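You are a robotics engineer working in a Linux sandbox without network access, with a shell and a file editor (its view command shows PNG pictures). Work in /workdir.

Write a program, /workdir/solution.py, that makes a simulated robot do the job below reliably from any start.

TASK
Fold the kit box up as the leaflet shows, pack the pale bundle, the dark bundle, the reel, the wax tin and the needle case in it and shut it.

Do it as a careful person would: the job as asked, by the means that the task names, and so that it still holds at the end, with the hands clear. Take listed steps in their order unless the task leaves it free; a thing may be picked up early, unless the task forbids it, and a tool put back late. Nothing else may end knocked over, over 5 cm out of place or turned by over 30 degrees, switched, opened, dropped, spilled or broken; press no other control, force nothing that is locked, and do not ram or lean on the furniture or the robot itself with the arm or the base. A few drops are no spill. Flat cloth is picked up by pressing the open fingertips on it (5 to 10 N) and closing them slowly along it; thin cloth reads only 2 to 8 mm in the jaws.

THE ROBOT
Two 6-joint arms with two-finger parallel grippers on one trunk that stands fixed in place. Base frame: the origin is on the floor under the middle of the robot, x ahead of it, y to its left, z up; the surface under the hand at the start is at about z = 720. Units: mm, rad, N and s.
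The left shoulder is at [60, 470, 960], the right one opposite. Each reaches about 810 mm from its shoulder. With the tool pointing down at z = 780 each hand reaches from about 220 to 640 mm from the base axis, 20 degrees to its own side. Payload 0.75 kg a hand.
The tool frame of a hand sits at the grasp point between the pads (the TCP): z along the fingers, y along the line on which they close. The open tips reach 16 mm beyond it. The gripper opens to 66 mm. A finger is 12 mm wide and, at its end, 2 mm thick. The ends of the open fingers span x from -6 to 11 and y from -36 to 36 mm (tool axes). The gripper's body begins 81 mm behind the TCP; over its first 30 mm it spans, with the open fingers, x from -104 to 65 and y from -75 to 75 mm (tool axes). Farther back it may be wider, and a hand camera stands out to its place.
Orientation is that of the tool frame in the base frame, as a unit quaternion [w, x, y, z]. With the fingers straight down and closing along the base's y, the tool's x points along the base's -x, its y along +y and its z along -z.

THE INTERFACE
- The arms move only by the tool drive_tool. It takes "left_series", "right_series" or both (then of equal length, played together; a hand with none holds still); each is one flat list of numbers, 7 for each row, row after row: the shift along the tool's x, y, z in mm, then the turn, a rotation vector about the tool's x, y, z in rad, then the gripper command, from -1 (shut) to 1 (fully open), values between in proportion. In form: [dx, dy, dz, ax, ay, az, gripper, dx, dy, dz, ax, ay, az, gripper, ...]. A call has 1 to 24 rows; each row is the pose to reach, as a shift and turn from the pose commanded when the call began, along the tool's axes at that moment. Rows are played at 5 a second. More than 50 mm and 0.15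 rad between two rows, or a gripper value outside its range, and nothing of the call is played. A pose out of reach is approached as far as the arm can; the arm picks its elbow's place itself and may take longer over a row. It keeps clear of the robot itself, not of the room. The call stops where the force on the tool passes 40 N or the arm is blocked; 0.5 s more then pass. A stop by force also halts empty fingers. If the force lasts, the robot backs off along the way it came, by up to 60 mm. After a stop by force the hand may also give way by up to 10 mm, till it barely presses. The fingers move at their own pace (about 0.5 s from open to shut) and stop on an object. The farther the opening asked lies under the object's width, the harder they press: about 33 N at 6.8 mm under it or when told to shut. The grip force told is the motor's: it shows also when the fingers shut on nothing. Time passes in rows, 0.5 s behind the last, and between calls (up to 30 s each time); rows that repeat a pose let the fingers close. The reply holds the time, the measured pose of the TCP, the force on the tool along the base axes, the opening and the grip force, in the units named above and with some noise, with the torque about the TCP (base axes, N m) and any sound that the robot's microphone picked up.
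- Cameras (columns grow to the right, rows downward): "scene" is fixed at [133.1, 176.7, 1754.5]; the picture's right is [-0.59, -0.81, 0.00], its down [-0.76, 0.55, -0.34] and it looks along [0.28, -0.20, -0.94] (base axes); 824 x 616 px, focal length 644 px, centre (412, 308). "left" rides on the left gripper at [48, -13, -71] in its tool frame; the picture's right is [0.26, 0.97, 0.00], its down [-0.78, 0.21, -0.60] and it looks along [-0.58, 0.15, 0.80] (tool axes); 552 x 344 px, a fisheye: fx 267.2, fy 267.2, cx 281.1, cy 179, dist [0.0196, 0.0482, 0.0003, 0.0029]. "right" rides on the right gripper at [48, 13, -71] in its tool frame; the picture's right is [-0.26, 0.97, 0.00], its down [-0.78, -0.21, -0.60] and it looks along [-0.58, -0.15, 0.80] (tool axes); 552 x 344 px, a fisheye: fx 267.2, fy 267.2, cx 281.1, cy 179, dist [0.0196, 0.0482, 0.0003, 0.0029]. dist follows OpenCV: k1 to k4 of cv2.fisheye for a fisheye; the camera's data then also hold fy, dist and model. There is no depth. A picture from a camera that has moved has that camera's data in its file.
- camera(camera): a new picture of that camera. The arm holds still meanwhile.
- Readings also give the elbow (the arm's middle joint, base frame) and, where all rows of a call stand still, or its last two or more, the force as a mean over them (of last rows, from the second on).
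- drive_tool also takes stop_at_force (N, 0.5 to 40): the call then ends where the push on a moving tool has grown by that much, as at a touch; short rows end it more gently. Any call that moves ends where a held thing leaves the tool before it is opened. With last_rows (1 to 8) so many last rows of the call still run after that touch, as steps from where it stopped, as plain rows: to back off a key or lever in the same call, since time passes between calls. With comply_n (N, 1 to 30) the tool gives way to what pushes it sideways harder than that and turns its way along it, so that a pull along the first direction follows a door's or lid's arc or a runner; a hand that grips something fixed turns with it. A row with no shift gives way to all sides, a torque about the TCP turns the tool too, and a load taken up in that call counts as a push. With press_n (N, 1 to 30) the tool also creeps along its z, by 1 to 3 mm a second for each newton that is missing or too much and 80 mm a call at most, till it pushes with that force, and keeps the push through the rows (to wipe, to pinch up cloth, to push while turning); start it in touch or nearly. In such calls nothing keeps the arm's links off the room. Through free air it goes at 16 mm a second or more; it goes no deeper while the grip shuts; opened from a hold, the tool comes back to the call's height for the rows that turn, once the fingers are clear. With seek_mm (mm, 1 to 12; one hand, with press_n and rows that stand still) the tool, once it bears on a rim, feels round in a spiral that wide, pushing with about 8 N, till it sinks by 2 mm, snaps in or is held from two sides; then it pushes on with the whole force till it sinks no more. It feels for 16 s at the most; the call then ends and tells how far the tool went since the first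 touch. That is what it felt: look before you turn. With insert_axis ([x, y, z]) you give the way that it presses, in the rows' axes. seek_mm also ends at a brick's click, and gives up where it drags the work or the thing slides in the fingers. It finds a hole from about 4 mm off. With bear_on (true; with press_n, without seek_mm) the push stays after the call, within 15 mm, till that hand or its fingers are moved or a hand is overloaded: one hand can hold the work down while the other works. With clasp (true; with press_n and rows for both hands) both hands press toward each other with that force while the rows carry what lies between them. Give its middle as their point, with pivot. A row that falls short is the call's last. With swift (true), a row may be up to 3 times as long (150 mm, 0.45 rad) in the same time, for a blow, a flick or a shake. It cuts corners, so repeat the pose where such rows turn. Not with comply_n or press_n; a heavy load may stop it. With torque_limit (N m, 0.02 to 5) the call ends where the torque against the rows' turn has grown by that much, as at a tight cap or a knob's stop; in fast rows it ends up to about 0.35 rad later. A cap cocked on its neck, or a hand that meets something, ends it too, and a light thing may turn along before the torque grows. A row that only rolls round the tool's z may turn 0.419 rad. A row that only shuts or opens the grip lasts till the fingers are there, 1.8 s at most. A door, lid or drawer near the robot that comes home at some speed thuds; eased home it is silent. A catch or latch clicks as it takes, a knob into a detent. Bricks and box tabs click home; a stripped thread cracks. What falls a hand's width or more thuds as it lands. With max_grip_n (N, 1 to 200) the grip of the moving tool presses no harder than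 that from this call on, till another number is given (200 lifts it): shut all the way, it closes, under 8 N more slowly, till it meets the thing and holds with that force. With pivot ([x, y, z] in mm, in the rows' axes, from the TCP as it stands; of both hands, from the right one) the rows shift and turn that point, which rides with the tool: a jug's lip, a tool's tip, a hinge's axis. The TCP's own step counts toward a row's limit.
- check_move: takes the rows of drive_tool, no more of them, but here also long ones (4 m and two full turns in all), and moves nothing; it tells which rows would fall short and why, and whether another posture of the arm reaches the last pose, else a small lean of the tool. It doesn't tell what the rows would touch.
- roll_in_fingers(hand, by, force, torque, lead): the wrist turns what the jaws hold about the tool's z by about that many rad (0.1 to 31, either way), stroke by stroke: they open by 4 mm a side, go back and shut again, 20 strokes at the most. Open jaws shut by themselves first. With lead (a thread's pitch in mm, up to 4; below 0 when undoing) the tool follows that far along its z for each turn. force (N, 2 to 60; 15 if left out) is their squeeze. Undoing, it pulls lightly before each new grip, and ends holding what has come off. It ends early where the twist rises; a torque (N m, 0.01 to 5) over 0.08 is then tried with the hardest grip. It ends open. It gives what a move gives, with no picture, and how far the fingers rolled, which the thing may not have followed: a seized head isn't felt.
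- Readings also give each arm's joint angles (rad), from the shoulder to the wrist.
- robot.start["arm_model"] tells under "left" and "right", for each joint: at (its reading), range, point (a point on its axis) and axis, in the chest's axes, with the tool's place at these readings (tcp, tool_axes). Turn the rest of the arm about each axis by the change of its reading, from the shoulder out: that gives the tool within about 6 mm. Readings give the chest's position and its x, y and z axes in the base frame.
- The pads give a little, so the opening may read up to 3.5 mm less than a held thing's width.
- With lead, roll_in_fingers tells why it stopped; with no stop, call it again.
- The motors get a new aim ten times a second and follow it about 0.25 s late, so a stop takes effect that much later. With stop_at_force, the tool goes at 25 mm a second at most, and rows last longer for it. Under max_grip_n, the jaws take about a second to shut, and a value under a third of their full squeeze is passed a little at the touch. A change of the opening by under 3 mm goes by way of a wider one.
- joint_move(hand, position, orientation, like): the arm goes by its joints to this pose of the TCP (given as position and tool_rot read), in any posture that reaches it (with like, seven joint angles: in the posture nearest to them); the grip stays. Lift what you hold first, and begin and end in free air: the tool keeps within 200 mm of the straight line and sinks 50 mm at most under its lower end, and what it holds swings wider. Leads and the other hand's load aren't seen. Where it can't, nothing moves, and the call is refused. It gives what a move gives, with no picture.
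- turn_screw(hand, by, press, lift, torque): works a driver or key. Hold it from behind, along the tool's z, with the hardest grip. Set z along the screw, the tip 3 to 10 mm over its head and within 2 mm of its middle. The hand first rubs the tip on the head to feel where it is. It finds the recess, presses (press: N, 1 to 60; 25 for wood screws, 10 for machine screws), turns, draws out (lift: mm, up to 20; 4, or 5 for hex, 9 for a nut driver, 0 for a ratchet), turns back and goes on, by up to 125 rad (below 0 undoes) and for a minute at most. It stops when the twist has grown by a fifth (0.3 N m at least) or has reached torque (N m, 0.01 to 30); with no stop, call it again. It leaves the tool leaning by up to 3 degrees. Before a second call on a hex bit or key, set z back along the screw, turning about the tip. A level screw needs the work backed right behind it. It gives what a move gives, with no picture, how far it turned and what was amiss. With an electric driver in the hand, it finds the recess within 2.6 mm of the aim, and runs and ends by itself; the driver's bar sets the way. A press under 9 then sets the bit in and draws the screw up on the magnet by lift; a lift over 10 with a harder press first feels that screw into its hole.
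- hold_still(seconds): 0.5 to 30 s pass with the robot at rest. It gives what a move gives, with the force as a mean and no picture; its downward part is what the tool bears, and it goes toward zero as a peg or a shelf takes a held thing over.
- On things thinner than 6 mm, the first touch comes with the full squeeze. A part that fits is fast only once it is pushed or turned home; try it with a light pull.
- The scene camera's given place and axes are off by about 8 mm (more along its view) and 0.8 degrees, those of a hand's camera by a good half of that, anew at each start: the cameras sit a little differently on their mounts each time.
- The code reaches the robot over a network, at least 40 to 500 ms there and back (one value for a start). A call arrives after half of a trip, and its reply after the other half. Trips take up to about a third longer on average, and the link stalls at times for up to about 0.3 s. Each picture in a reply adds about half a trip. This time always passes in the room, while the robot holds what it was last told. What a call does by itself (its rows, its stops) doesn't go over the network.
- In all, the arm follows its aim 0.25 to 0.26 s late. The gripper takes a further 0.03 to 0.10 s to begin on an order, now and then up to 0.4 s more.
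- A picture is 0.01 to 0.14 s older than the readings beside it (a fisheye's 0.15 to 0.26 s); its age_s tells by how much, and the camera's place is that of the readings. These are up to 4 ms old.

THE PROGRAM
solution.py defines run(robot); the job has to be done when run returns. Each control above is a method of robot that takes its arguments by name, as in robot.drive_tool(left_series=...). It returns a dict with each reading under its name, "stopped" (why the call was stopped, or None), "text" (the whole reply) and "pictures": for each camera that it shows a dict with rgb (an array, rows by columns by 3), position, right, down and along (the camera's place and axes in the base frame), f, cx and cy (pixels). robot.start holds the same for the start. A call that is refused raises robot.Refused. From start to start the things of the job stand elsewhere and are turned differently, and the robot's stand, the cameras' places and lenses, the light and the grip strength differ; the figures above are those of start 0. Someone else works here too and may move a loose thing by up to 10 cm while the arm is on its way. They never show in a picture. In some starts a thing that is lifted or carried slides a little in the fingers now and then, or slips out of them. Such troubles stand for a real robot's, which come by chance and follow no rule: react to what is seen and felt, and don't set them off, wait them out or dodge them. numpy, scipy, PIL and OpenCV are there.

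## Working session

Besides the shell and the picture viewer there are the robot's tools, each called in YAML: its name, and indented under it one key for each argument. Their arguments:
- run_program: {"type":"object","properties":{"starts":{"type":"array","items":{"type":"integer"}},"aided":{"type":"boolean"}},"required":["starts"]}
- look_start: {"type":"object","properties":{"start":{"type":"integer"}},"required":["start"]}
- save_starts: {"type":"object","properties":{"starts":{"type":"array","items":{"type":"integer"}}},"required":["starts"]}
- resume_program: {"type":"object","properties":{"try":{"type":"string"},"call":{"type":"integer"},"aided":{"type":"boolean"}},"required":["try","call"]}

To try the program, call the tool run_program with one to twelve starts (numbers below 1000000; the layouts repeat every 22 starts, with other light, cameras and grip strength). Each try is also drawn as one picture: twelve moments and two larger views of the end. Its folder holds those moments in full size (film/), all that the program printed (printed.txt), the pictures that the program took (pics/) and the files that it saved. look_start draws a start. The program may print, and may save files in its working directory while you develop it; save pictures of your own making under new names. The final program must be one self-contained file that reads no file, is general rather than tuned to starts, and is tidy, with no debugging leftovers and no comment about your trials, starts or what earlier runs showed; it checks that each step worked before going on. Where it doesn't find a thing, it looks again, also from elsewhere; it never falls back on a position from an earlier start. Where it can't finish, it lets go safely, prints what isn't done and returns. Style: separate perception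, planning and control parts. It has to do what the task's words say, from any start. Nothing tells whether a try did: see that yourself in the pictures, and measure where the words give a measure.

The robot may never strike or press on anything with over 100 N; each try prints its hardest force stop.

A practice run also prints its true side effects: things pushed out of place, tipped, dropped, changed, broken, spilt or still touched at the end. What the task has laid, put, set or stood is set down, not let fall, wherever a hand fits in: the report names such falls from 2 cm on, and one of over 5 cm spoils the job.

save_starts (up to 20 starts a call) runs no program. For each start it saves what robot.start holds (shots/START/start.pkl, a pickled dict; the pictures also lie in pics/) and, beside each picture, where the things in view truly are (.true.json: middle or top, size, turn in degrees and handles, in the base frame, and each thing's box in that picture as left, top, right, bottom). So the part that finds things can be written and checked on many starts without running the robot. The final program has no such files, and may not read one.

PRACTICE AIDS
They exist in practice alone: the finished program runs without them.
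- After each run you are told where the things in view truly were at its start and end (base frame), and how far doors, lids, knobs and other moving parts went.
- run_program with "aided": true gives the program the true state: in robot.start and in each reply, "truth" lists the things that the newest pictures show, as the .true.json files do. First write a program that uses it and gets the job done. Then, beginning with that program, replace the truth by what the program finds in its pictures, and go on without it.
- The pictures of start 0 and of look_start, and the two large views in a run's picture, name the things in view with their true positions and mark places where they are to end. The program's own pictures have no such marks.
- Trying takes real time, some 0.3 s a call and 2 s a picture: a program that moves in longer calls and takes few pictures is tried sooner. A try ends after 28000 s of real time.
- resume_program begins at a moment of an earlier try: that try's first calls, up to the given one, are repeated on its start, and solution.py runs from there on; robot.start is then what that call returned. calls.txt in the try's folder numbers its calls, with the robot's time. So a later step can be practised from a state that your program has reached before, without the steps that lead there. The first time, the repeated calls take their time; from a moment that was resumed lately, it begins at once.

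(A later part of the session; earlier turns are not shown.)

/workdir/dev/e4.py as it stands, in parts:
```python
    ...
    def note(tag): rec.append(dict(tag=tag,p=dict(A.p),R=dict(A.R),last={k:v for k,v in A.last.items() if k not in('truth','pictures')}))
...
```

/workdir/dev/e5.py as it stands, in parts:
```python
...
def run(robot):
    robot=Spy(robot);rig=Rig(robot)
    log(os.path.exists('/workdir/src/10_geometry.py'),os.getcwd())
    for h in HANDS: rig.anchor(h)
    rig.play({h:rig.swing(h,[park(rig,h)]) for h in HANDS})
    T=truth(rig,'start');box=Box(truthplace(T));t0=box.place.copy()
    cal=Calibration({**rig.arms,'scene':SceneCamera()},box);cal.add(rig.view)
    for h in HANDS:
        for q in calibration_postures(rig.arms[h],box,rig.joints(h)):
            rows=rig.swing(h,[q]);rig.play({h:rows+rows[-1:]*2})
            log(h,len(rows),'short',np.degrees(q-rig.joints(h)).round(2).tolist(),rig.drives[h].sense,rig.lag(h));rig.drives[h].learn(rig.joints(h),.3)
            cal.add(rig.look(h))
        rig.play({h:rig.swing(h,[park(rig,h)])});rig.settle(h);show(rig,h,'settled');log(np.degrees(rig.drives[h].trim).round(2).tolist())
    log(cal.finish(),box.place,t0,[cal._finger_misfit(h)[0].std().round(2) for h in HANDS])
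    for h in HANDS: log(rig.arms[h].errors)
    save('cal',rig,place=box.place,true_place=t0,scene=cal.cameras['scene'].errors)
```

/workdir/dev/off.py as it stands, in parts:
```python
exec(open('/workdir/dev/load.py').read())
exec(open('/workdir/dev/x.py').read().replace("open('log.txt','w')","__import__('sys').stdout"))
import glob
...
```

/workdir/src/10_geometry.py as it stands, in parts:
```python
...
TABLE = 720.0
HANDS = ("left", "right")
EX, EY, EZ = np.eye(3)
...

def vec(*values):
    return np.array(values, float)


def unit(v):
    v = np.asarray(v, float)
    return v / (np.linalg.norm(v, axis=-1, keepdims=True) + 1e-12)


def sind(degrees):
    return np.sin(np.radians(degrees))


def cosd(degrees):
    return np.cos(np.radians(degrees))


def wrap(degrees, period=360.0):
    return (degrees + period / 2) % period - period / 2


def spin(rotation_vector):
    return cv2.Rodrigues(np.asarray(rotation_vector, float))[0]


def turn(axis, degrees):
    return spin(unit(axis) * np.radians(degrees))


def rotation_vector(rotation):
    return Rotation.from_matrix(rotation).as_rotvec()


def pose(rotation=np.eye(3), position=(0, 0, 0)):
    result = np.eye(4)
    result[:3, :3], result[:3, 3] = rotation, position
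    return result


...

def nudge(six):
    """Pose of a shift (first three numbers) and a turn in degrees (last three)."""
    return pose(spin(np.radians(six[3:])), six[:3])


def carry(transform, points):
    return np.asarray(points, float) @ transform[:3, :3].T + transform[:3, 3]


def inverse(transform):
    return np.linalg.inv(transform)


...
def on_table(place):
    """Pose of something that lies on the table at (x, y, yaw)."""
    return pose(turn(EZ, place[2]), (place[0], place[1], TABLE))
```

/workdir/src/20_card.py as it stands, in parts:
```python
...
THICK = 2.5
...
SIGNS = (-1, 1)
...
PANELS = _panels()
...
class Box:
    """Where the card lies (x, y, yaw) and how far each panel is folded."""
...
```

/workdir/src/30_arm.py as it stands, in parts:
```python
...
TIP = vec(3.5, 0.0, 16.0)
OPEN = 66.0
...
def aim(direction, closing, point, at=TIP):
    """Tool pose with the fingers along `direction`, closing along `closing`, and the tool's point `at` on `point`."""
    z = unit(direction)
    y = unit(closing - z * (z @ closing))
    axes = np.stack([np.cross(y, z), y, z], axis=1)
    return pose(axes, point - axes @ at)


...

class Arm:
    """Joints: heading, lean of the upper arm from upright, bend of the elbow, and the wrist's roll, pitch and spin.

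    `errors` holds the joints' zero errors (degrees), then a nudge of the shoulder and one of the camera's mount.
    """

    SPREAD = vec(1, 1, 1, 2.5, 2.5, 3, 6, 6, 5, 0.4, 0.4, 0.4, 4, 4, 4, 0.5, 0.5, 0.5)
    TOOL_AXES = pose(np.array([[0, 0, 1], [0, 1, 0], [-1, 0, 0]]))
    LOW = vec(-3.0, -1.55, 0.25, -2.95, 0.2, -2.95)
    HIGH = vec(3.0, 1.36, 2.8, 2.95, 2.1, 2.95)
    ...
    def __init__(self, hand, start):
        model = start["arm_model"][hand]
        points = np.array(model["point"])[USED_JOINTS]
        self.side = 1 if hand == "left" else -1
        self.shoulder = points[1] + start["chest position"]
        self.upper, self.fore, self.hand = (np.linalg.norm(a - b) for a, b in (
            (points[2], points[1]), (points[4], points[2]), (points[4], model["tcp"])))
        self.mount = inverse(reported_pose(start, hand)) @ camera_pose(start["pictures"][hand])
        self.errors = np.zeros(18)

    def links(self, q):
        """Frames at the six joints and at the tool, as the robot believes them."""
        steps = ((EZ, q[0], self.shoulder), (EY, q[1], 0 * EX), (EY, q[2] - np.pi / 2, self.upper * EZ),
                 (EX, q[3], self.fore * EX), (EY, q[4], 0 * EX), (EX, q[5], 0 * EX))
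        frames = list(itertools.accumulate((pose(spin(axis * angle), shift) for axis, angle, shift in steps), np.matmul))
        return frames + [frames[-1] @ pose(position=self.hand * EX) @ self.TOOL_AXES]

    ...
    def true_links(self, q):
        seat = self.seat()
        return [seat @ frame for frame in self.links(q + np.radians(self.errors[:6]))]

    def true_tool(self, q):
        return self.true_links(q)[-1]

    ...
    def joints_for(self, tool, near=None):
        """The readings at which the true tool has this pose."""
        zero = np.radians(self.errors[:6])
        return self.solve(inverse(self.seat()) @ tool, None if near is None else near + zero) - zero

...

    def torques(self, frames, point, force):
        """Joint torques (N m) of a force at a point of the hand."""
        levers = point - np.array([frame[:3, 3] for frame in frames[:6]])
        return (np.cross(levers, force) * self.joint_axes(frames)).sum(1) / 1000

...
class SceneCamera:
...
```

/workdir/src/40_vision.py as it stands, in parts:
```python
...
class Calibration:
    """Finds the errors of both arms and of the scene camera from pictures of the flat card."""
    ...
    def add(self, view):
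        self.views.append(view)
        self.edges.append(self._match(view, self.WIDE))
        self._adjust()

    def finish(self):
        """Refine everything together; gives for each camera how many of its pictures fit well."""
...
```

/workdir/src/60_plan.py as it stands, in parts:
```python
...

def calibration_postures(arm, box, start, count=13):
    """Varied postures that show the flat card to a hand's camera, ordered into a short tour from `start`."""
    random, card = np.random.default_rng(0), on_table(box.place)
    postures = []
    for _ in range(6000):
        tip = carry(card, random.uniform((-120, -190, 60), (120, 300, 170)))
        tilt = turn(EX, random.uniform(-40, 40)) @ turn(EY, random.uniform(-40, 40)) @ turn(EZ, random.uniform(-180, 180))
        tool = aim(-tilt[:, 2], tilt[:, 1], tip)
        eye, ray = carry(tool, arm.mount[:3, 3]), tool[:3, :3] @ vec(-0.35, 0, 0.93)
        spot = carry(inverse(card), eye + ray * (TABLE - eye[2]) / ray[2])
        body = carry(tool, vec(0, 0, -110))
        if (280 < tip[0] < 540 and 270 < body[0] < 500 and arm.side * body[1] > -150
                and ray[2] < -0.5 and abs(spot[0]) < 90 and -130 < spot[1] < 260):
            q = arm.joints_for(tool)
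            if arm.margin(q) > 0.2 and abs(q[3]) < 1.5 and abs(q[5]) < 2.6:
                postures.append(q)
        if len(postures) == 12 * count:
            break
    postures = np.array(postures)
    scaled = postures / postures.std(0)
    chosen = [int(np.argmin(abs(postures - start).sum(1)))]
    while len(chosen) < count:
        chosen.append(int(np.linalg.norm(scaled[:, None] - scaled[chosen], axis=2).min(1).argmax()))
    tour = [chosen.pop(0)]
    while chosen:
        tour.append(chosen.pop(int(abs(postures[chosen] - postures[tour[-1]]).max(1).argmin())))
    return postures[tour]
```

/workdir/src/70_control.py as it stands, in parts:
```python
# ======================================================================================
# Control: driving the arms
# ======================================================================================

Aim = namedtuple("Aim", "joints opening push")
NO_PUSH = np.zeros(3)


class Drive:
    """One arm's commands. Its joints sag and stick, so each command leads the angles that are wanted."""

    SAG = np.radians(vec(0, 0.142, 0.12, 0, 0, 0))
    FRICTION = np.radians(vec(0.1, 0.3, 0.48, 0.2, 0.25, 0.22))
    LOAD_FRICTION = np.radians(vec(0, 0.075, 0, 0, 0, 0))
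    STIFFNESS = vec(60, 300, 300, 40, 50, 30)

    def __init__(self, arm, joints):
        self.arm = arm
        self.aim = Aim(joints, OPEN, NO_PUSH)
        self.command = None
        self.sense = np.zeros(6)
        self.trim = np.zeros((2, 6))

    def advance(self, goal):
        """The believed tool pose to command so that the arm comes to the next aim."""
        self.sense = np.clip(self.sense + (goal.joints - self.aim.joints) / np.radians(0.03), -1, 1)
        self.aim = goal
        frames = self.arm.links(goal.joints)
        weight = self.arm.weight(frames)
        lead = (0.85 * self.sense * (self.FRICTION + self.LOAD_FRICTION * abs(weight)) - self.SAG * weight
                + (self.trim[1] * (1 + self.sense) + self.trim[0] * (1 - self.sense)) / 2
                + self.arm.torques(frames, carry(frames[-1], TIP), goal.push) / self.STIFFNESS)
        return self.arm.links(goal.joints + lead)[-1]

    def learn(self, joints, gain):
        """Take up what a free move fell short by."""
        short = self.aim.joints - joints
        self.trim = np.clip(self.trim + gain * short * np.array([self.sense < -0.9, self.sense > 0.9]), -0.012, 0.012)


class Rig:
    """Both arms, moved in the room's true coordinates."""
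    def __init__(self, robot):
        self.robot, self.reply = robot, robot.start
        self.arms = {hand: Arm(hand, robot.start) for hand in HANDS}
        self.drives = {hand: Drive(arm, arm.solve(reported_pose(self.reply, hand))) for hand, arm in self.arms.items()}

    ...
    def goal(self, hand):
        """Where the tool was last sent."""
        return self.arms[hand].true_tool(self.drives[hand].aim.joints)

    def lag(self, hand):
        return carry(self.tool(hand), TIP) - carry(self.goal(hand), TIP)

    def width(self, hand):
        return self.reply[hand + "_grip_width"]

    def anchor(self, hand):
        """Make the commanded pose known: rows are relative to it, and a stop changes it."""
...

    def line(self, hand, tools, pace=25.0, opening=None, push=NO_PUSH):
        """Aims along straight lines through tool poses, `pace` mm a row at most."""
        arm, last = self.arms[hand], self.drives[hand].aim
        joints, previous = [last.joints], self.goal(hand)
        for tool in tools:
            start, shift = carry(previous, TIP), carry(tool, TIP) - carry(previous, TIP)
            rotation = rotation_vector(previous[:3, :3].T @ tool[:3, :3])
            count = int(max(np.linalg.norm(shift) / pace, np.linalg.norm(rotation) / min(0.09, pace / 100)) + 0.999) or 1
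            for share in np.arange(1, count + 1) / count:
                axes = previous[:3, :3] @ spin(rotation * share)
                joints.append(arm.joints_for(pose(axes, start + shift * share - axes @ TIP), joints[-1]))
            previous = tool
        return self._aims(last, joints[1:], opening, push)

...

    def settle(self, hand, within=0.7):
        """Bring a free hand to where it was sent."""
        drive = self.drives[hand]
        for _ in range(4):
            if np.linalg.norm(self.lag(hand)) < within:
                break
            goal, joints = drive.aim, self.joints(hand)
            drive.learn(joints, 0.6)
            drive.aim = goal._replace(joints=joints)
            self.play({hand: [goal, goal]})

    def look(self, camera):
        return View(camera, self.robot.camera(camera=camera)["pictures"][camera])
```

View /workdir/tmp/a.png

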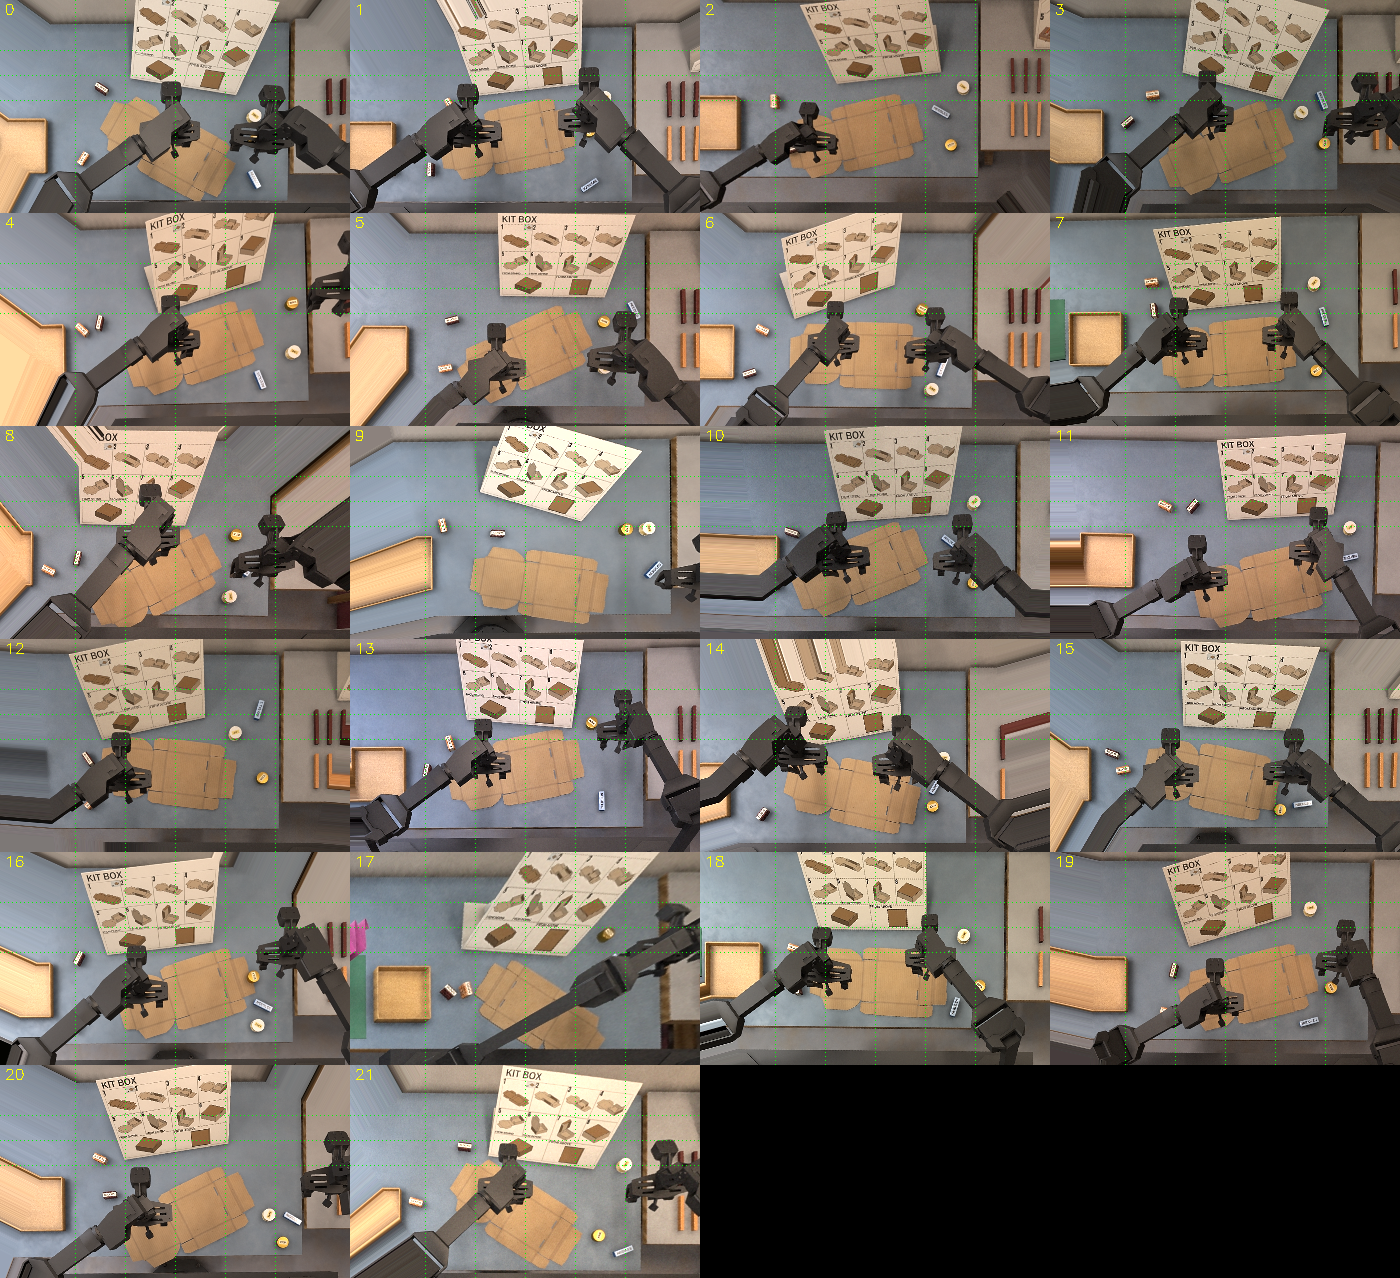

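```bash
cd /workdir; python3 - <<'E'
import re
p='src/20_card.py';s=open(p).read()
s=s.rstrip()+'''

    def distance(self, points):
        """Distance of each point from the card."""
        nearest = np.full(len(points), np.inf)
        for name, frame in self.frames().items():
            local, outline = carry(inverse(frame), points), PANELS[name].outline
            edges, offsets = np.roll(outline, -1, axis=0) - outline, local[:, None, :2] - outline
            inside = (edges[:, 0] * offsets[..., 1] >= edges[:, 1] * offsets[..., 0]).all(1)
            shares = np.clip((offsets * edges).sum(2) / (edges * edges).sum(1), 0, 1)
            beside = np.where(inside, 0, np.linalg.norm(offsets - shares[..., None] * edges, axis=2).min(1))
            nearest = np.minimum(nearest, np.hypot(beside, local[:, 2] - THICK / 2) - THICK / 2)
        return nearest

    def point(self, x, y, z=0.0):
        return carry(on_table(self.place), vec(x, y, z))

    def way(self, x, y, z=0.0):
        return turn(EZ, self.place[2]) @ vec(x, y, z)


class Crease:
    """A panel's hinge. Angles count from `out`, where the panel points when flat, toward `up`."""

    YIELD, KEPT, STIFFNESS = 13.0, 0.6, 0.06

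    def __init__(self, box, name):
        panel = PANELS[name]
        frame = box.frames()[panel.parent]
        self.origin, self.out, self.up = carry(frame, panel.hinge), frame[:3, :3] @ panel.outward, frame[:3, 2]
        self.along, self.rest = np.cross(self.out, self.up), box.folds[name]
        self.reach = ((panel.outline - panel.hinge[:2]) @ panel.outward[:2]).max()
        self.length = np.ptp(panel.outline @ np.cross(panel.outward, EZ)[:2])

    def ray(self, angle):
        return cosd(angle) * self.out + sind(angle) * self.up

    def at(self, angle, radius):
        return self.origin + radius * self.ray(angle)

    def moment(self, angle):
        """N mm that it takes to hold the panel at this angle."""
        return self.STIFFNESS * self.length * max(0.0, angle - max(self.rest, self.rest_after(angle)))

    @classmethod
    def rest_after(cls, angle):
        """Where a panel springs back to from this angle."""
        return cls.KEPT * max(0.0, angle - cls.YIELD)

    @classmethod
    def overfold_for(cls, rest):
        return rest / cls.KEPT + cls.YIELD
'''
open(p,'w').write(s)

p='src/30_arm.py';s=open(p).read()
s=s.replace('''class Arm:
    """Joints''','''def hand_balls(side):
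    """Balls (x, y, z, radius) that cover the shut hand, and how each moves along y per mm of opening."""
    balls = []
    for s in SIGNS:
        for depth, count in ((2, 3), (7, 3), (14, 3), (24, 3), (37, 2), (54, 2), (76, 2)):
            radius = 1.5 + 0.165 * depth
            balls += [(x, s * (0.09 * depth + radius - 0.5), 16 - depth, radius, s / 2)
                      for x in np.linspace(radius - 1.25 - 0.36 * min(depth, 60), 8.25 + 0.2 * depth - radius, count)]
    balls += [(x, y, -96, 16, 0) for x in (-10, 10) for y in np.linspace(-64, 64, 7)]
    balls += [(0, 0, z, 31, 0) for z in (-125, -150, -175, -200)]
    balls += [(x, y, z, 17, 0) for x, z in ((-90, -108), (-72, -118), (-97, -122), (-45, -125)) for y in (-11, 11)]
    balls += [(54, -13 * side, -78, 13, 0), (36, -13 * side, -92, 12, 0)]
    return np.array(balls)[:, :4], np.array(balls)[:, 4:] * (0, 1, 0, 0)


class Arm:
    """Joints''')
s=s.replace('''        self.errors = np.zeros(18)
''','''        self.errors = np.zeros(18)
        self.balls, self.spread = hand_balls(self.side)
''')
s=s.replace('''    def torques(self''','''    def body(self, q, opening):
        """Balls (x, y, z, radius) that cover the hand and the forearm."""
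        frames, balls = self.true_links(q), self.balls + opening * self.spread
        forearm = np.linspace(frames[4][:3, 3], frames[2][:3, 3], 9)[1:]
        return np.r_[np.c_[carry(frames[-1], balls[:, :3]), balls[:, 3]], np.c_[forearm, np.full(8, 32)]]

    def torques(self''')
open(p,'w').write(s)

p='src/70_control.py';s=open(p).read()
a=s.index('    def line(self');b=s.index('    def settle(')
s=s[:a]+'''    def line(self, hand, *steps):
        """Aims along straight lines through the steps."""
        arm, aims = self.arms[hand], [self.drives[hand].aim]
        for step in steps:
            last = aims[-1]
            previous = arm.true_tool(last.joints)
            start, shift = carry(previous, TIP), carry(step.tool, TIP) - carry(previous, TIP)
            rotation = rotation_vector(previous[:3, :3].T @ step.tool[:3, :3])
            opening = last.opening if step.opening is None else step.opening
            count = 1 + int(max(np.linalg.norm(shift) / step.pace, np.linalg.norm(rotation) / min(0.11, step.pace / 60),
                                np.linalg.norm(step.push - last.push) / 9))
            for share in np.arange(1, count + 1) / count:
                axes = previous[:3, :3] @ spin(rotation * share)
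                aims.append(Aim(arm.joints_for(pose(axes, start + shift * share - axes @ TIP), aims[-1].joints),
                                last.opening + (opening - last.opening) * share,
                                last.push + (step.push - last.push) * share))
        return aims[1:]

    def swing(self, hand, postures, opening):
        """Aims along straight lines in joint space."""
        arm, joints = self.arms[hand], [self.drives[hand].aim.joints]
        for posture in postures:
            tools = [arm.links(q)[-1] for q in np.linspace(joints[-1], posture, 13)]
            steps = [inverse(a) @ b for a, b in zip(tools, tools[1:])]
            rows = max(max(np.linalg.norm(step[:3, 3]) / 32, np.linalg.norm(rotation_vector(step[:3, :3])) / 0.1)
                       for step in steps)
            joints += list(np.linspace(joints[-1], posture, int(12 * rows) + 2)[1:])
        return [Aim(q, opening, NO_PUSH) for q in joints[1:]]

    def move(self, hand, *steps, **options):
        return self.play({hand: self.line(hand, *steps)}, **options)

    def body(self, hand):
        last = self.drives[hand].aim
        return self.arms[hand].body(last.joints, last.opening)

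    def travel(self, hand, posture, opening=None):
        """Go through free air to a posture."""
        last = self.drives[hand].aim
        opening = last.opening if opening is None else opening
        route = plan_route(self.arms[hand], last.joints, posture, opening, self.room, self.body(other(hand)))
        return self.play({hand: self.swing(hand, route, opening)})

    def approach(self, hand, tool, opening, height=70.0, gap=8.0):
        """Come from above to hover `gap` mm over a pose."""
        self.travel(hand, self.arms[hand].joints_for(raised(tool, height)), opening)
        self.move(hand, Step(raised(tool, gap), pace=16))
        self.settle(hand)

    def rise(self, hand, height=70.0):
        self.move(hand, Step(raised(self.tool(hand), 6), pace=6), Step(raised(self.tool(hand), height)))

    def retire(self, hand):
        self.travel(hand, resting_posture(self.arms[hand]))

'''+s[b:]
s=s.replace('''NO_PUSH = np.zeros(3)
''','')
s=s.replace('''        self.robot, self.reply = robot, robot.start
''','''        self.robot, self.reply, self.room = robot, robot.start, Room()
''')
open(p,'w').write(s)

p='src/10_geometry.py';s=open(p).read()
s=s.replace('''def vec(*values)''','''def other(hand):
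    return HANDS[hand == "left"]


def vec(*values)''')
s=s.replace('''def nudge(six)''','''def shifted(transform, shift):
    return pose(position=shift) @ transform


def raised(transform, height):
    return shifted(transform, height * EZ)


def nudge(six)''')
open(p,'w').write(s)

p='src/60_plan.py';s=open(p).read()
s='''# ======================================================================================
# Planning: ways through the room
# ======================================================================================

NO_PUSH = np.zeros(3)
Step = namedtuple("Step", "tool push opening pace", defaults=(NO_PUSH, None, 25.0))


class Room:
    """What the arms have to keep clear of."""

    def __init__(self):
        self.box = None

    def clearance(self, balls):
        x, y, z, radius = balls.T
        stand = np.hypot(np.maximum(x - 175, 0), np.maximum(z - 840, 0))
        leaflet = (585 + 0.4 * (z - TABLE) - x) * 0.93
        gaps = [z - TABLE - 25, stand, leaflet]
        if self.box:
            gaps.append(self.box.distance(balls[:, :3]))
        return np.min(gaps, axis=0) - radius


def gap_between(balls, others):
    gaps = np.linalg.norm(balls[:, None, :3] - others[:, :3], axis=2) - others[:, 3]
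    return gaps.min(1) - balls[:, 3]


def resting_posture(arm):
    return arm.joints_for(aim(-EZ, EY, vec(330, 380 * arm.side, 930)))


def plan_route(arm, start, end, opening, room, others, enough=22.0):
    """Postures that lead from `start` to `end`, over and round what is in the way."""
    def clearance(postures):
        balls = np.concatenate([arm.body(q, opening) for q in postures])
        return min(room.clearance(balls).min(), gap_between(balls, others).min())

    def lifted(q, lift):
        return q - vec(0, lift, 0, 0, 0, 0)

    rest, lifts = resting_posture(arm), (0.1, 0.2, 0.35)
    routes = ([[end]] + [[lifted((start + end) / 2, lift), end] for lift in lifts]
              + [[lifted(start, lift), lifted(end, lift), end] for lift in lifts]
              + [[rest, end]] + [[lifted(start, lift), rest, lifted(end, lift), end] for lift in lifts])
    wanted, gaps = min(enough, clearance([start, end]) - 1), []
    for route in routes:
        gaps.append(clearance(np.concatenate([np.linspace(a, b, 2 + int(abs(a - b).max() / 0.12))
                                              for a, b in zip([start] + route, route)])))
        if gaps[-1] >= wanted:
            break
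    return routes[int(np.argmax(gaps))]


'''+s[s.index('def calibration_postures'):]
open(p,'w').write(s)
E
cat > src/65_strokes.py <<'E'
# ======================================================================================
# Planning: the hands' poses and strokes on the card
# ======================================================================================

TIP_HALF, PAD_SLOPE = 4.75, 5.0


def finger_pose(arm, direction, closing, lean, point, offset=0.0):
    """Tool pose with the fingers along `direction`, but leaning toward the shoulder by `lean` about `closing`.

    The fingertips' foremost corners lie on a line through `point`, which is `offset` from their middle along
    `closing`. Of the two ways round, the one that spins the wrist less is taken.
    """
    aside = np.cross(direction, closing)
    aside *= np.sign(aside @ (point - arm.shoulder))
    fingers = cosd(lean) * direction + sind(lean) * aside
    middle = point - offset * closing - TIP_HALF * np.sign(lean) * (sind(lean) * direction - cosd(lean) * aside)
    return min((aim(fingers, s * closing, middle) for s in SIGNS), key=lambda tool: abs(arm.joints_for(tool)[5]))


def pressing_pose(arm, box, point, lean=32.0):
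    """Pose in which the shut fingers stand on a point of the card."""
    return finger_pose(arm, -EZ, box.way(1, 0), lean, point)


def pinch_pose(arm, crease, span, roll, lean):
    """The inner fingertip stands just inside the crease; the outer one is `span` from it, rolled up by `roll`."""
    inner = crease.origin - PINCH_INSET * crease.out + THICK / 2 * crease.up
    return finger_pose(arm, -crease.ray(roll + 90), crease.ray(roll), lean, inner, -span / 2)


PINCH_INSET, FORK, FORK_TILT = 8.0, 30.0, 12.0


def fork_pose(arm, crease, point, lean, tilt=FORK_TILT):
    """The half open hand, tilted outward, with the tip of its outer pad on `point`."""
    return finger_pose(arm, -crease.ray(90 - tilt), crease.ray(-tilt), lean, point, FORK / 2)


def sweep_step(arm, crease, angle, lean, tilt=FORK_TILT):
    """The outer pad holds the panel at this angle: first by its edge, later by its face."""
    pad, overlap = 90 - tilt - PAD_SLOPE, np.interp(angle, (0, 25, 60, 120, 150), (2, 9, 14, 14, 12))
    face = crease.ray(angle + 90)
    point = crease.at(angle, crease.reach) - overlap * crease.ray(max(angle, pad)) - THICK / 2 * face
    lever = crease.reach - (overlap if angle > pad else 0)
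    push = crease.moment(angle) / lever * face - 3.5 * crease.ray(angle)
    return Step(fork_pose(arm, crease, point, lean, tilt), push, FORK, 6)
E
cat > src/80_fold.py <<'E'
# ======================================================================================
# Control: folding
# ======================================================================================

class Folder:
    """Works the card with both hands."""

    HOLD = 22.0

    def __init__(self, rig):
        self.rig = rig

    @property
    def box(self):
        return self.rig.room.box

    @property
    def front_hand(self):
        return "right" if abs(wrap(self.box.place[2])) < 90 else "left"

    @property
    def lid_hand(self):
        return other(self.front_hand)

    def press(self, hand, point, force, lean=32.0):
        """Stand the shut fingers on the card."""
        tool = pressing_pose(self.rig.arms[hand], self.box, point, lean)
        self.rig.approach(hand, tool, 0.0)
        self.rig.move(hand, Step(tool, -2 * EZ, pace=4), Step(tool, -force * EZ))

    def drag(self, place, spots=(-40, 200)):
        """Slide the card over the table under a finger of each hand."""
        rig, hands = self.rig, (self.front_hand, self.lid_hand)
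        for hand, y in zip(hands, spots):
            self.press(hand, self.box.point(0, y, THICK), 5)
        start = self.box.place.copy()
        change = np.r_[place[:2] - start[:2], wrap(place[2] - start[2])]
        count = 2 + int((np.linalg.norm(change[:2]) + 3.5 * abs(change[2])) / 10)
        aims = {}
        for hand in hands:
            held = inverse(on_table(start)) @ rig.goal(hand)
            tools = [on_table(start + change * share) @ held for share in np.linspace(0, 1, count)]
            aims[hand] = [Aim(rig.arms[hand].joints_for(b), 0.0, 2 * unit(carry(b, TIP) - carry(a, TIP)) - 5 * EZ)
                          for a, b in zip(tools, tools[1:])]
        rig.play(aims)
        rig.play({hand: rig.line(hand, Step(raised(rig.tool(hand), 6), pace=6), Step(raised(rig.tool(hand), 70)))
                  for hand in hands})
        self.box.place[:] = place

    def pinch(self, hand, crease, lean=25.0, grip=14.0, press=25.0, roll=45.0):
        """Raise a flat panel's edge: pinch it against a fingertip inside the crease and roll the hand."""
        rig, arm = self.rig, self.rig.arms[hand]
        span = crease.reach * cosd(crease.rest) + PINCH_INSET
        opening, level = min(OPEN, span + 8), -1.6 if crease.rest < 3 else 0.0
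        down = shifted(pinch_pose(arm, crease, span, level, lean), (opening - span) / 4 * crease.out)
        rig.approach(hand, down, opening)
        rig.move(hand, Step(down, -3 * EZ, pace=3), Step(down, -press * EZ))
        self.note('down', hand)
        shut = Step(pinch_pose(arm, crease, span, level, lean), -press * EZ, 0.0)
        rig.play({hand: rig.line(hand, shut)[-1:] * 6}, max_grip_n=grip)
        self.note('shut', hand)
        span = rig.width(hand)
        rig.move(hand, *[Step(pinch_pose(arm, crease, span - 0.04 * angle, angle, lean), -0.8 * press * EZ, pace=8)
                         for angle in np.linspace(0, roll, 4)[1:]])
        self.note('rolled', hand)
        loose = rig.width(hand) + 10
        rig.play({hand: rig.line(hand, Step(shifted(rig.goal(hand), 4 * crease.ray(roll)), -4 * EZ, loose))[-1:] * 2})
        rig.rise(hand, 60)

    def stroke(self, hand, holder, *steps, **options):
        """Move one hand while the other, which holds the card down, leans against its push."""
        aims, held = self.rig.line(hand, *steps), self.rig.drives[holder].aim
        counter = [held._replace(push=-0.6 * goal.push * (1, 1, 0) - self.HOLD * EZ) for goal in aims]
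        return self.rig.play({hand: aims, holder: counter}, **options)

    def sweep(self, hand, crease, angle, lean=30.0, tilt=FORK_TILT):
        """Carry a raised panel over to this angle, the other hand holding its neighbour down."""
        rig, arm, holder = self.rig, self.rig.arms[hand], other(hand)
        edge = crease.at(crease.rest, crease.reach)
        first = edge + 5 * crease.out
        first[2] = max(TABLE + 1.0, edge[2] - 14)
        start = fork_pose(arm, crease, first, lean, tilt)
        rig.approach(hand, start, FORK)
        rig.move(hand, Step(start, pace=4))
        self.stroke(hand, holder, Step(shifted(start, -9 * crease.out), -3.5 * crease.out, pace=4), max_grip_n=200)
        self.note('hooked', hand)
        correction = np.zeros(3)
        for stage in np.array_split(np.r_[np.arange(crease.rest + 12, angle - 5, 12), angle], 5):
            steps = [sweep_step(arm, crease, value, lean, tilt) for value in stage]
            self.stroke(hand, holder, *[step._replace(push=step.push + correction) for step in steps])
            self.note(f'at {stage[-1]:.0f}', hand)
            correction = np.clip(correction - 0.3 * rig.lag(hand), -4, 4)
        for _ in range(2):
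            if abs(rig.lag(hand)[2]) > 1.0:
                correction = np.clip(correction - 0.8 * rig.lag(hand)[2] * EZ, -10, 10)
                self.stroke(hand, holder, *[steps[-1]._replace(push=steps[-1].push + correction)] * 2)
                self.note('more', hand)
        rest = crease.rest_after(angle)
        crease.rest = rest
        back = [sweep_step(arm, crease, value, lean, tilt) for value in np.linspace(angle, rest - 8, 5)[1:]]
        self.stroke(hand, holder, *[step._replace(pace=10) for step in back[:-1]], back[-1]._replace(push=NO_PUSH))
        rig.rise(hand, 60)
E
cat > dev/x.py <<'E'
# ---- experiment helpers ----
import pickle, time, os, glob
np.set_printoptions(precision=1,suppress=True,linewidth=200)
LOG=open('log.txt','w')
def log(*a):
    print(*a,file=LOG);LOG.flush()
FLAT={'left back ear':(-107.1,111.8),'back wall':(0,112.2),'left side':(-107.2,0),'front wall':(0,-112.2),'wall top':(0,-141.2),'inner wall':(0,-169.6),'right front ear':(107.1,-112.3),'left lid wing':(-96.9,222.7),'lid':(0,219.3),'left front ear':(-107.1,-112.3),'right back ear':(107.1,111.8),'right lid wing':(96.9,222.7),'lid flap':(0,321.6),'right side':(107.2,0),'':(0,0)}
NAMES={'left side':('side',-1),'right side':('side',1),'front wall':'front','wall top':'ridge','inner wall':'inner','back wall':'back','lid':'lid','lid flap':'flap','left front ear':('front ear',-1),'right front ear':('front ear',1),'left back ear':('back ear',-1),'right back ear':('back ear',1),'left lid wing':('wing',-1),'right lid wing':('wing',1),'':'floor'}
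def truthbox(T,old=None):
    "Box from a truth dict (true frame); folds not listed are kept from old"
    folds=dict(old.folds) if old else {}
    folds.update({NAMES[n[8:]]:t['now'] for n,t in T.items() if n.startswith('kit box') and 'now' in t})
    F=Box((0,0,0),folds).frames();a=[];b=[]
    for n,t in T.items():
        if n.startswith('kit box') and n[8:] in FLAT:
            k=NAMES[n[8:]];seen={NAMES[m[8:]] for m in T if m.startswith('kit box') and m[8:] in NAMES}|{'floor'};p=k;ok=True
            while p: ok&=p in seen or abs(folds.get(p,0))<1;p=PANELS[p].parent
            if ok: a.append(carry(F[k],vec(*FLAT[n[8:]],1.25))[:2]);b.append(t['centre'][:2])
    if len(a)<4: return Box(vec(*T['kit box']['centre'][:2],T['kit box']['yaw']),folds)
    a=np.array(a);b=np.array(b);a0=a-a.mean(0);b0=b-b.mean(0)
    y=np.degrees(np.arctan2((a0[:,0]*b0[:,1]-a0[:,1]*b0[:,0]).sum(),(a0*b0).sum()))
    return Box(np.r_[b.mean(0)-turn(EZ,y)[:2,:2]@a.mean(0),y],folds)
def truthplace(T): return truthbox(T).place
def short(k): return k if isinstance(k,str) else ''.join(w[0] for w in k[0].split())+'LR'[k[1]>0]
def folds(b,only=None): return ' '.join(f'{short(k)}={v:.0f}' for k,v in b.folds.items() if abs(v)>1.5 and (only is None or abs(v-only.folds[k])>1))
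def truth(rig,cams=('scene',)):
    T={}
    for c in cams:
        rig.view=rig.look(c);T.update({t['name']:t for t in rig.robot.last.get('truth',[])})
    return T
def see(rig,tag='',cams=('scene','left','right')):
    "truth into the calibrated frame"
    T=truth(rig,cams);b=truthbox(T,rig.room.box);tp=b.place.copy()
    b.place=np.r_[carry(rig.offset,vec(*tp[:2],0))[:2],tp[2]+np.degrees(rotation_vector(rig.offset[:3,:3])[2])];rig.room.box=b
    log('##',tag,'t=%d'%rig.reply['time'],'call',rig.robot.count,b.place,folds(b));return T
def show(rig,h,tag=''):
    F=on_table(rig.room.box.place);p=carry(inverse(F),carry(rig.tool(h),TIP));o=other(h)
    log(f'  {tag:8s}',h[0],p,'lag',rig.lag(h)@F[:3,:3],'F',(np.array(rig.reply[h+'_ft_force'])@F[:3,:3]).round().astype(int),'w',rig.width(h),*(['| holder',rig.lag(o)@F[:3,:3]] if rig.drives[o].aim.push[2]<-1 else []),end if (end:=peek(rig,h)) else '')
PEEK=True
def peek(rig,h):
    if not PEEK: return
    T=truth(rig,(h,));b=rig.room.box
    s=' '.join(f"{short(NAMES[n[8:]])}={t['now']:.0f}" for n,t in T.items() if n.startswith('kit box') and 'now' in t and abs(t['now']-b.folds[NAMES[n[8:]]])>2)
    k=T.get('kit box');return f"#{rig.robot.count} {s}"+(f" tilt {k['tilt']}" if k and k['tilt'] else '')
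Folder.note=lambda self,tag,h:show(self.rig,h,tag)
def save(name,rig,**more):
    st=dict(errors={h:a.errors for h,a in rig.arms.items()},mount={h:a.mount for h,a in rig.arms.items()},drives={h:{**d.__dict__,'arm':None,'aim':tuple(d.aim)} for h,d in rig.drives.items()},
        reply={k:v for k,v in rig.reply.items() if k not in('pictures','truth')},start={k:v for k,v in rig.first.items() if k!='truth'},calls=rig.robot.count,offset=rig.offset,box=rig.room.box.__dict__,scene=rig.scene.errors,**more)
    st['start']['pictures']={c:{**p,'rgb':None} for c,p in st['start']['pictures'].items()}
    pickle.dump(st,open(name+'.pkl','wb'));log('saved',name,'after call',rig.robot.count)
class Spy:
    def __init__(s,r): s.r=r;s.count=0;s.start=r.start;s.Refused=r.Refused
    def __getattr__(s,n):
        f=getattr(s.r,n)
        def g(**k):
            s.count+=1;s.last=r=f(**k)
            odd=[l for l in r['text'].split('\n') if l and not l.startswith(('time','left_','right_','chest','left joints','right joints'))]
            if odd and n!='camera': log('   !!',s.count,n,odd)
            return r
        return g
def load(path,robot):
    st=pickle.load(open(glob.glob('/workdir/runs/'+path+'.pkl')[0],'rb'));robot=Spy(robot);robot.start=st['start'];rig=Rig(robot);rig.first=st['start']
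    rig.reply=st['reply'];robot.count=st['calls'];rig.offset=st['offset'];rig.room.box=Box(**st['box']);rig.scene=SceneCamera();rig.scene.errors=st['scene']
    for h in HANDS:
        rig.arms[h].errors=st['errors'][h];d=rig.drives[h];d.__dict__.update(st['drives'][h]);d.arm=rig.arms[h];d.aim=Aim(*d.aim)
    return rig,st
def begin(robot):
    "anchor, retire, and calibrate or load the stored calibration"
    robot=Spy(robot);rig=Rig(robot);rig.first=robot.start;rig.scene=SceneCamera()
    rig.key=key='%d_%d'%tuple(np.round(robot.start['pictures']['scene']['position'][:2]))
    for h in HANDS: rig.anchor(h)
    rig.play({h:rig.swing(h,[resting_posture(rig.arms[h])],OPEN) for h in HANDS})
    if os.path.exists(f'/workdir/cal/{key}.pkl'):
        st=pickle.load(open(f'/workdir/cal/{key}.pkl','rb'));rig.offset=st['offset'];rig.scene.errors=st['scene']
        for h in HANDS: rig.arms[h].errors=st['errors'][h];rig.drives[h].trim=st['drives'][h]['trim']
        see(rig,'start',('scene',));return rig
    box=rig.room.box=truthbox(truth(rig));t0=box.place.copy()
    cal=Calibration({**rig.arms,'scene':rig.scene},box);cal.add(rig.view)
    for h in HANDS:
        for q in calibration_postures(rig.arms[h],box,rig.joints(h)):
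            rig.travel(h,q);rig.drives[h].learn(rig.joints(h),.3);cal.add(rig.look(h))
        rig.retire(h)
    log('cal',cal.finish(),box.place,t0);rig.offset=on_table(box.place)@inverse(on_table(t0))
    save('cal_'+key,rig);return rig
E
cat > dev/dry.py <<'E'
# dry run: python3 dev/dry.py e11 ; follows the aims exactly and reports margins
import sys,json
exec(open('/workdir/dev/load.py').read())
exec(open('/workdir/dev/x.py').read().replace("open('log.txt','w')","__import__('sys').stdout"))
class R: count=0;Refused=Exception
W={};rows=[0,0]
def play(self,aims,**o):
    n=max(map(len,aims.values()));rows[0]+=n;rows[1]+=1
    for k in range(n):
        for h,s in aims.items():
            d=self.drives[h];c=d.command;d.command=d.advance(s[min(k,len(s)-1)]);st=inverse(c)@d.command
            W['step']=max(W.get('step',0),np.linalg.norm(st[:3,3])/50,np.linalg.norm(rotation_vector(st[:3,:3]))/.15)
        for h in aims:
            b=self.body(h);a=self.arms[h];q=self.drives[h].aim.joints;m=np.minimum(q-a.LOW,a.HIGH-q)
            for key,v in (('margin'+h[0],(round(m.min(),2),int(m.argmin()))),('hands',round(gap_between(b,self.body(other(h))).min())),('room'+h[0],round(self.room.clearance(b[36:]).min()))):
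                W[key]=min(W.get(key,v),v)
    return True
Rig.play=play;Rig.joints=lambda s,h:s.drives[h].aim.joints;Rig.width=lambda s,h:s.drives[h].aim.opening or 55.
def report(tag):
    print(f'{tag:12s}',{k:(round(v,2) if k=='step' else v) for k,v in W.items()},'t=%d'%(rows[0]*.2+rows[1]*.75));W.clear()
Folder.note=lambda s,t,h:report('  '+t) if '-v' in sys.argv else None
def begin(robot):
    r=R();r.start=pickle.load(open('/workdir/shots/15/start.pkl','rb'));rig=Rig(r);rig.room.box=Box(eval(os.environ.get('PLACE','(423,-22,-12)')));rig.key='dry'
    for h in HANDS:
        d=rig.drives[h];d.aim=d.aim._replace(joints=resting_posture(rig.arms[h]));d.command=d.advance(d.aim)
    return rig
def see(rig,tag='',cams=()): report(tag);return {}
def save(*a,**k): pass
DRY=True
for e in sys.argv[1].split(','): exec(open(f'/workdir/dev/{e}.py').read())
run(None)
E
cat > dev/e11.py <<'E'
def guess(rig,name,v):
    if rig.key=='dry': rig.room.box.folds[name]=v
def fold_side(f,name,hand,k,hold):
    rig=f.rig
    for n in range(3):
        if f.box.folds[name]>5: break
        f.pinch(hand,Crease(f.box,name),**k);guess(rig,name,15);see(rig,'pinched',(hand,'scene'))
    f.press(other(hand),f.box.point(*hold,THICK),f.HOLD)
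    c=Crease(f.box,name);c.origin=c.origin+f.box.way(0,-25)
    f.sweep(hand,c,153,tilt=12 if name[1]<0 else 4);guess(rig,name,84);rig.rise(other(hand));see(rig,'swept',(hand,'scene'))
    rig.retire(other(hand))
def run(robot):
    rig=begin(robot);f=Folder(rig)
    k=[dict(grip=10,press=20),dict(grip=14,press=25),dict(grip=18,press=30),dict(grip=14,press=30)][{423:0,479:1,447:2,465:3}.get(round(carry(inverse(rig.offset),f.box.point(0,0))[0]),1) if rig.key!='dry' else 0];log(k)
    f.drag(vec(390,0,0));rig.retire('left');see(rig,'dragged');save('s0',rig)
    fold_side(f,('side',-1),'right',k,(45,15))
    fold_side(f,('side',1),'right',k,(-45,15))
    rig.retire('right');see(rig,'sides');save('s1',rig)
E
cat dev/load.py; python3 dev/dry.py e11 -v
```

```text
import glob
for _f in sorted(glob.glob('/workdir/src/*.py')): exec(compile(open(_f).read(),_f,'exec'))
import pickle,time,json
np.set_printoptions(precision=2,suppress=True,linewidth=200)
{'grip': 10, 'press': 20}
dragged      {'step': np.float64(0.69), 'marginr': (np.float64(0.2), 4), 'hands': 195, 'roomr': 20, 'marginl': (np.float64(0.35), 1), 'rooml': 19} t=23
  down       {'step': np.float64(0.62), 'marginr': (np.float64(0.18), 4), 'hands': 259, 'roomr': 27} t=28
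  shut       {'step': np.float64(0.05), 'marginr': (np.float64(0.18), 4), 'hands': 285, 'roomr': 29} t=29
  rolled     {'step': np.float64(0.58), 'marginr': (np.float64(0.09), 1), 'hands': 282, 'roomr': 6} t=32
pinched      {'step': np.float64(0.69), 'marginr': (np.float64(0.1), 1), 'hands': 274, 'roomr': 9} t=35
  hooked     {'step': np.float64(0.66), 'marginl': (np.float64(0.24), 1), 'hands': -24, 'rooml': 20, 'marginr': (np.float64(-0.14), 4), 'roomr': -7} t=54
  at 51      {'step': np.float64(0.66), 'marginr': (np.float64(-2.02), 5), 'hands': 77, 'roomr': -17, 'marginl': (np.float64(0.24), 1), 'rooml': 20} t=62
  at 87      {'step': np.float64(0.27), 'marginr': (np.float64(-2.09), 5), 'hands': 56, 'roomr': 23, 'marginl': (np.float64(0.24), 1), 'rooml': 20} t=64
  at 111     {'step': np.float64(0.09), 'marginr': (np.float64(-2.08), 5), 'hands': 46, 'roomr': 49, 'marginl': (np.float64(0.24), 1), 'rooml': 20} t=66
  at 135     {'step': np.float64(0.1), 'marginr': (np.float64(-2.05), 5), 'hands': 39, 'roomr': 49, 'marginl': (np.float64(0.24), 1), 'rooml': 20} t=67
  at 153     {'step': np.float64(0.13), 'marginr': (np.float64(-1.99), 5), 'hands': 37, 'roomr': 40, 'marginl': (np.float64(0.24), 1), 'rooml': 20} t=69
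swept        {'step': np.float64(0.53), 'marginr': (np.float64(-2.4), 5), 'hands': 38, 'roomr': 38, 'marginl': (np.float64(0.24), 1), 'rooml': 20} t=75
  down       {'step': np.float64(0.67), 'marginl': (np.float64(0.44), 1), 'hands': 80, 'rooml': 104, 'marginr': (np.float64(-2.3), 5), 'roomr': 30} t=96
  shut       {'step': np.float64(0.31), 'marginr': (np.float64(-0.02), 1), 'hands': 315, 'roomr': 30} t=98
  rolled     {'step': np.float64(0.68), 'marginr': (np.float64(-0.02), 4), 'hands': 293, 'roomr': 6} t=101
pinched      {'step': np.float64(1.06), 'marginr': (np.float64(0.07), 4), 'hands': 268, 'roomr': 9} t=104
  hooked     {'step': np.float64(0.72), 'marginl': (np.float64(0.23), 4), 'hands': -24, 'rooml': 15, 'marginr': (np.float64(0.0), 1), 'roomr': 22} t=121
  at 51      {'step': np.float64(0.15), 'marginr': (np.float64(0.04), 1), 'hands': 67, 'roomr': 28, 'marginl': (np.float64(0.23), 4), 'rooml': 15} t=123
  at 87      {'step': np.float64(0.27), 'marginr': (np.float64(0.16), 1), 'hands': 46, 'roomr': 53, 'marginl': (np.float64(0.23), 4), 'rooml': 15} t=125
  at 111     {'step': np.float64(0.12), 'marginr': (np.float64(0.25), 1), 'hands': 38, 'roomr': 59, 'marginl': (np.float64(0.23), 4), 'rooml': 15} t=126
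  at 135     {'step': np.float64(0.1), 'marginr': (np.float64(0.29), 1), 'hands': 35, 'roomr': 52, 'marginl': (np.float64(0.23), 4), 'rooml': 15} t=128
  at 153     {'step': np.float64(0.43), 'marginr': (np.float64(0.3), 1), 'hands': 32, 'roomr': 43, 'marginl': (np.float64(0.23), 4), 'rooml': 15} t=129
swept        {'step': np.float64(0.52), 'marginr': (np.float64(0.22), 1), 'hands': 35, 'roomr': 47, 'marginl': (np.float64(0.23), 4), 'rooml': 15} t=135
sides        {'step': np.float64(0.67), 'marginl': (np.float64(0.37), 4), 'hands': 55, 'rooml': 80, 'marginr': (np.float64(0.38), 1), 'roomr': 102} t=144
```

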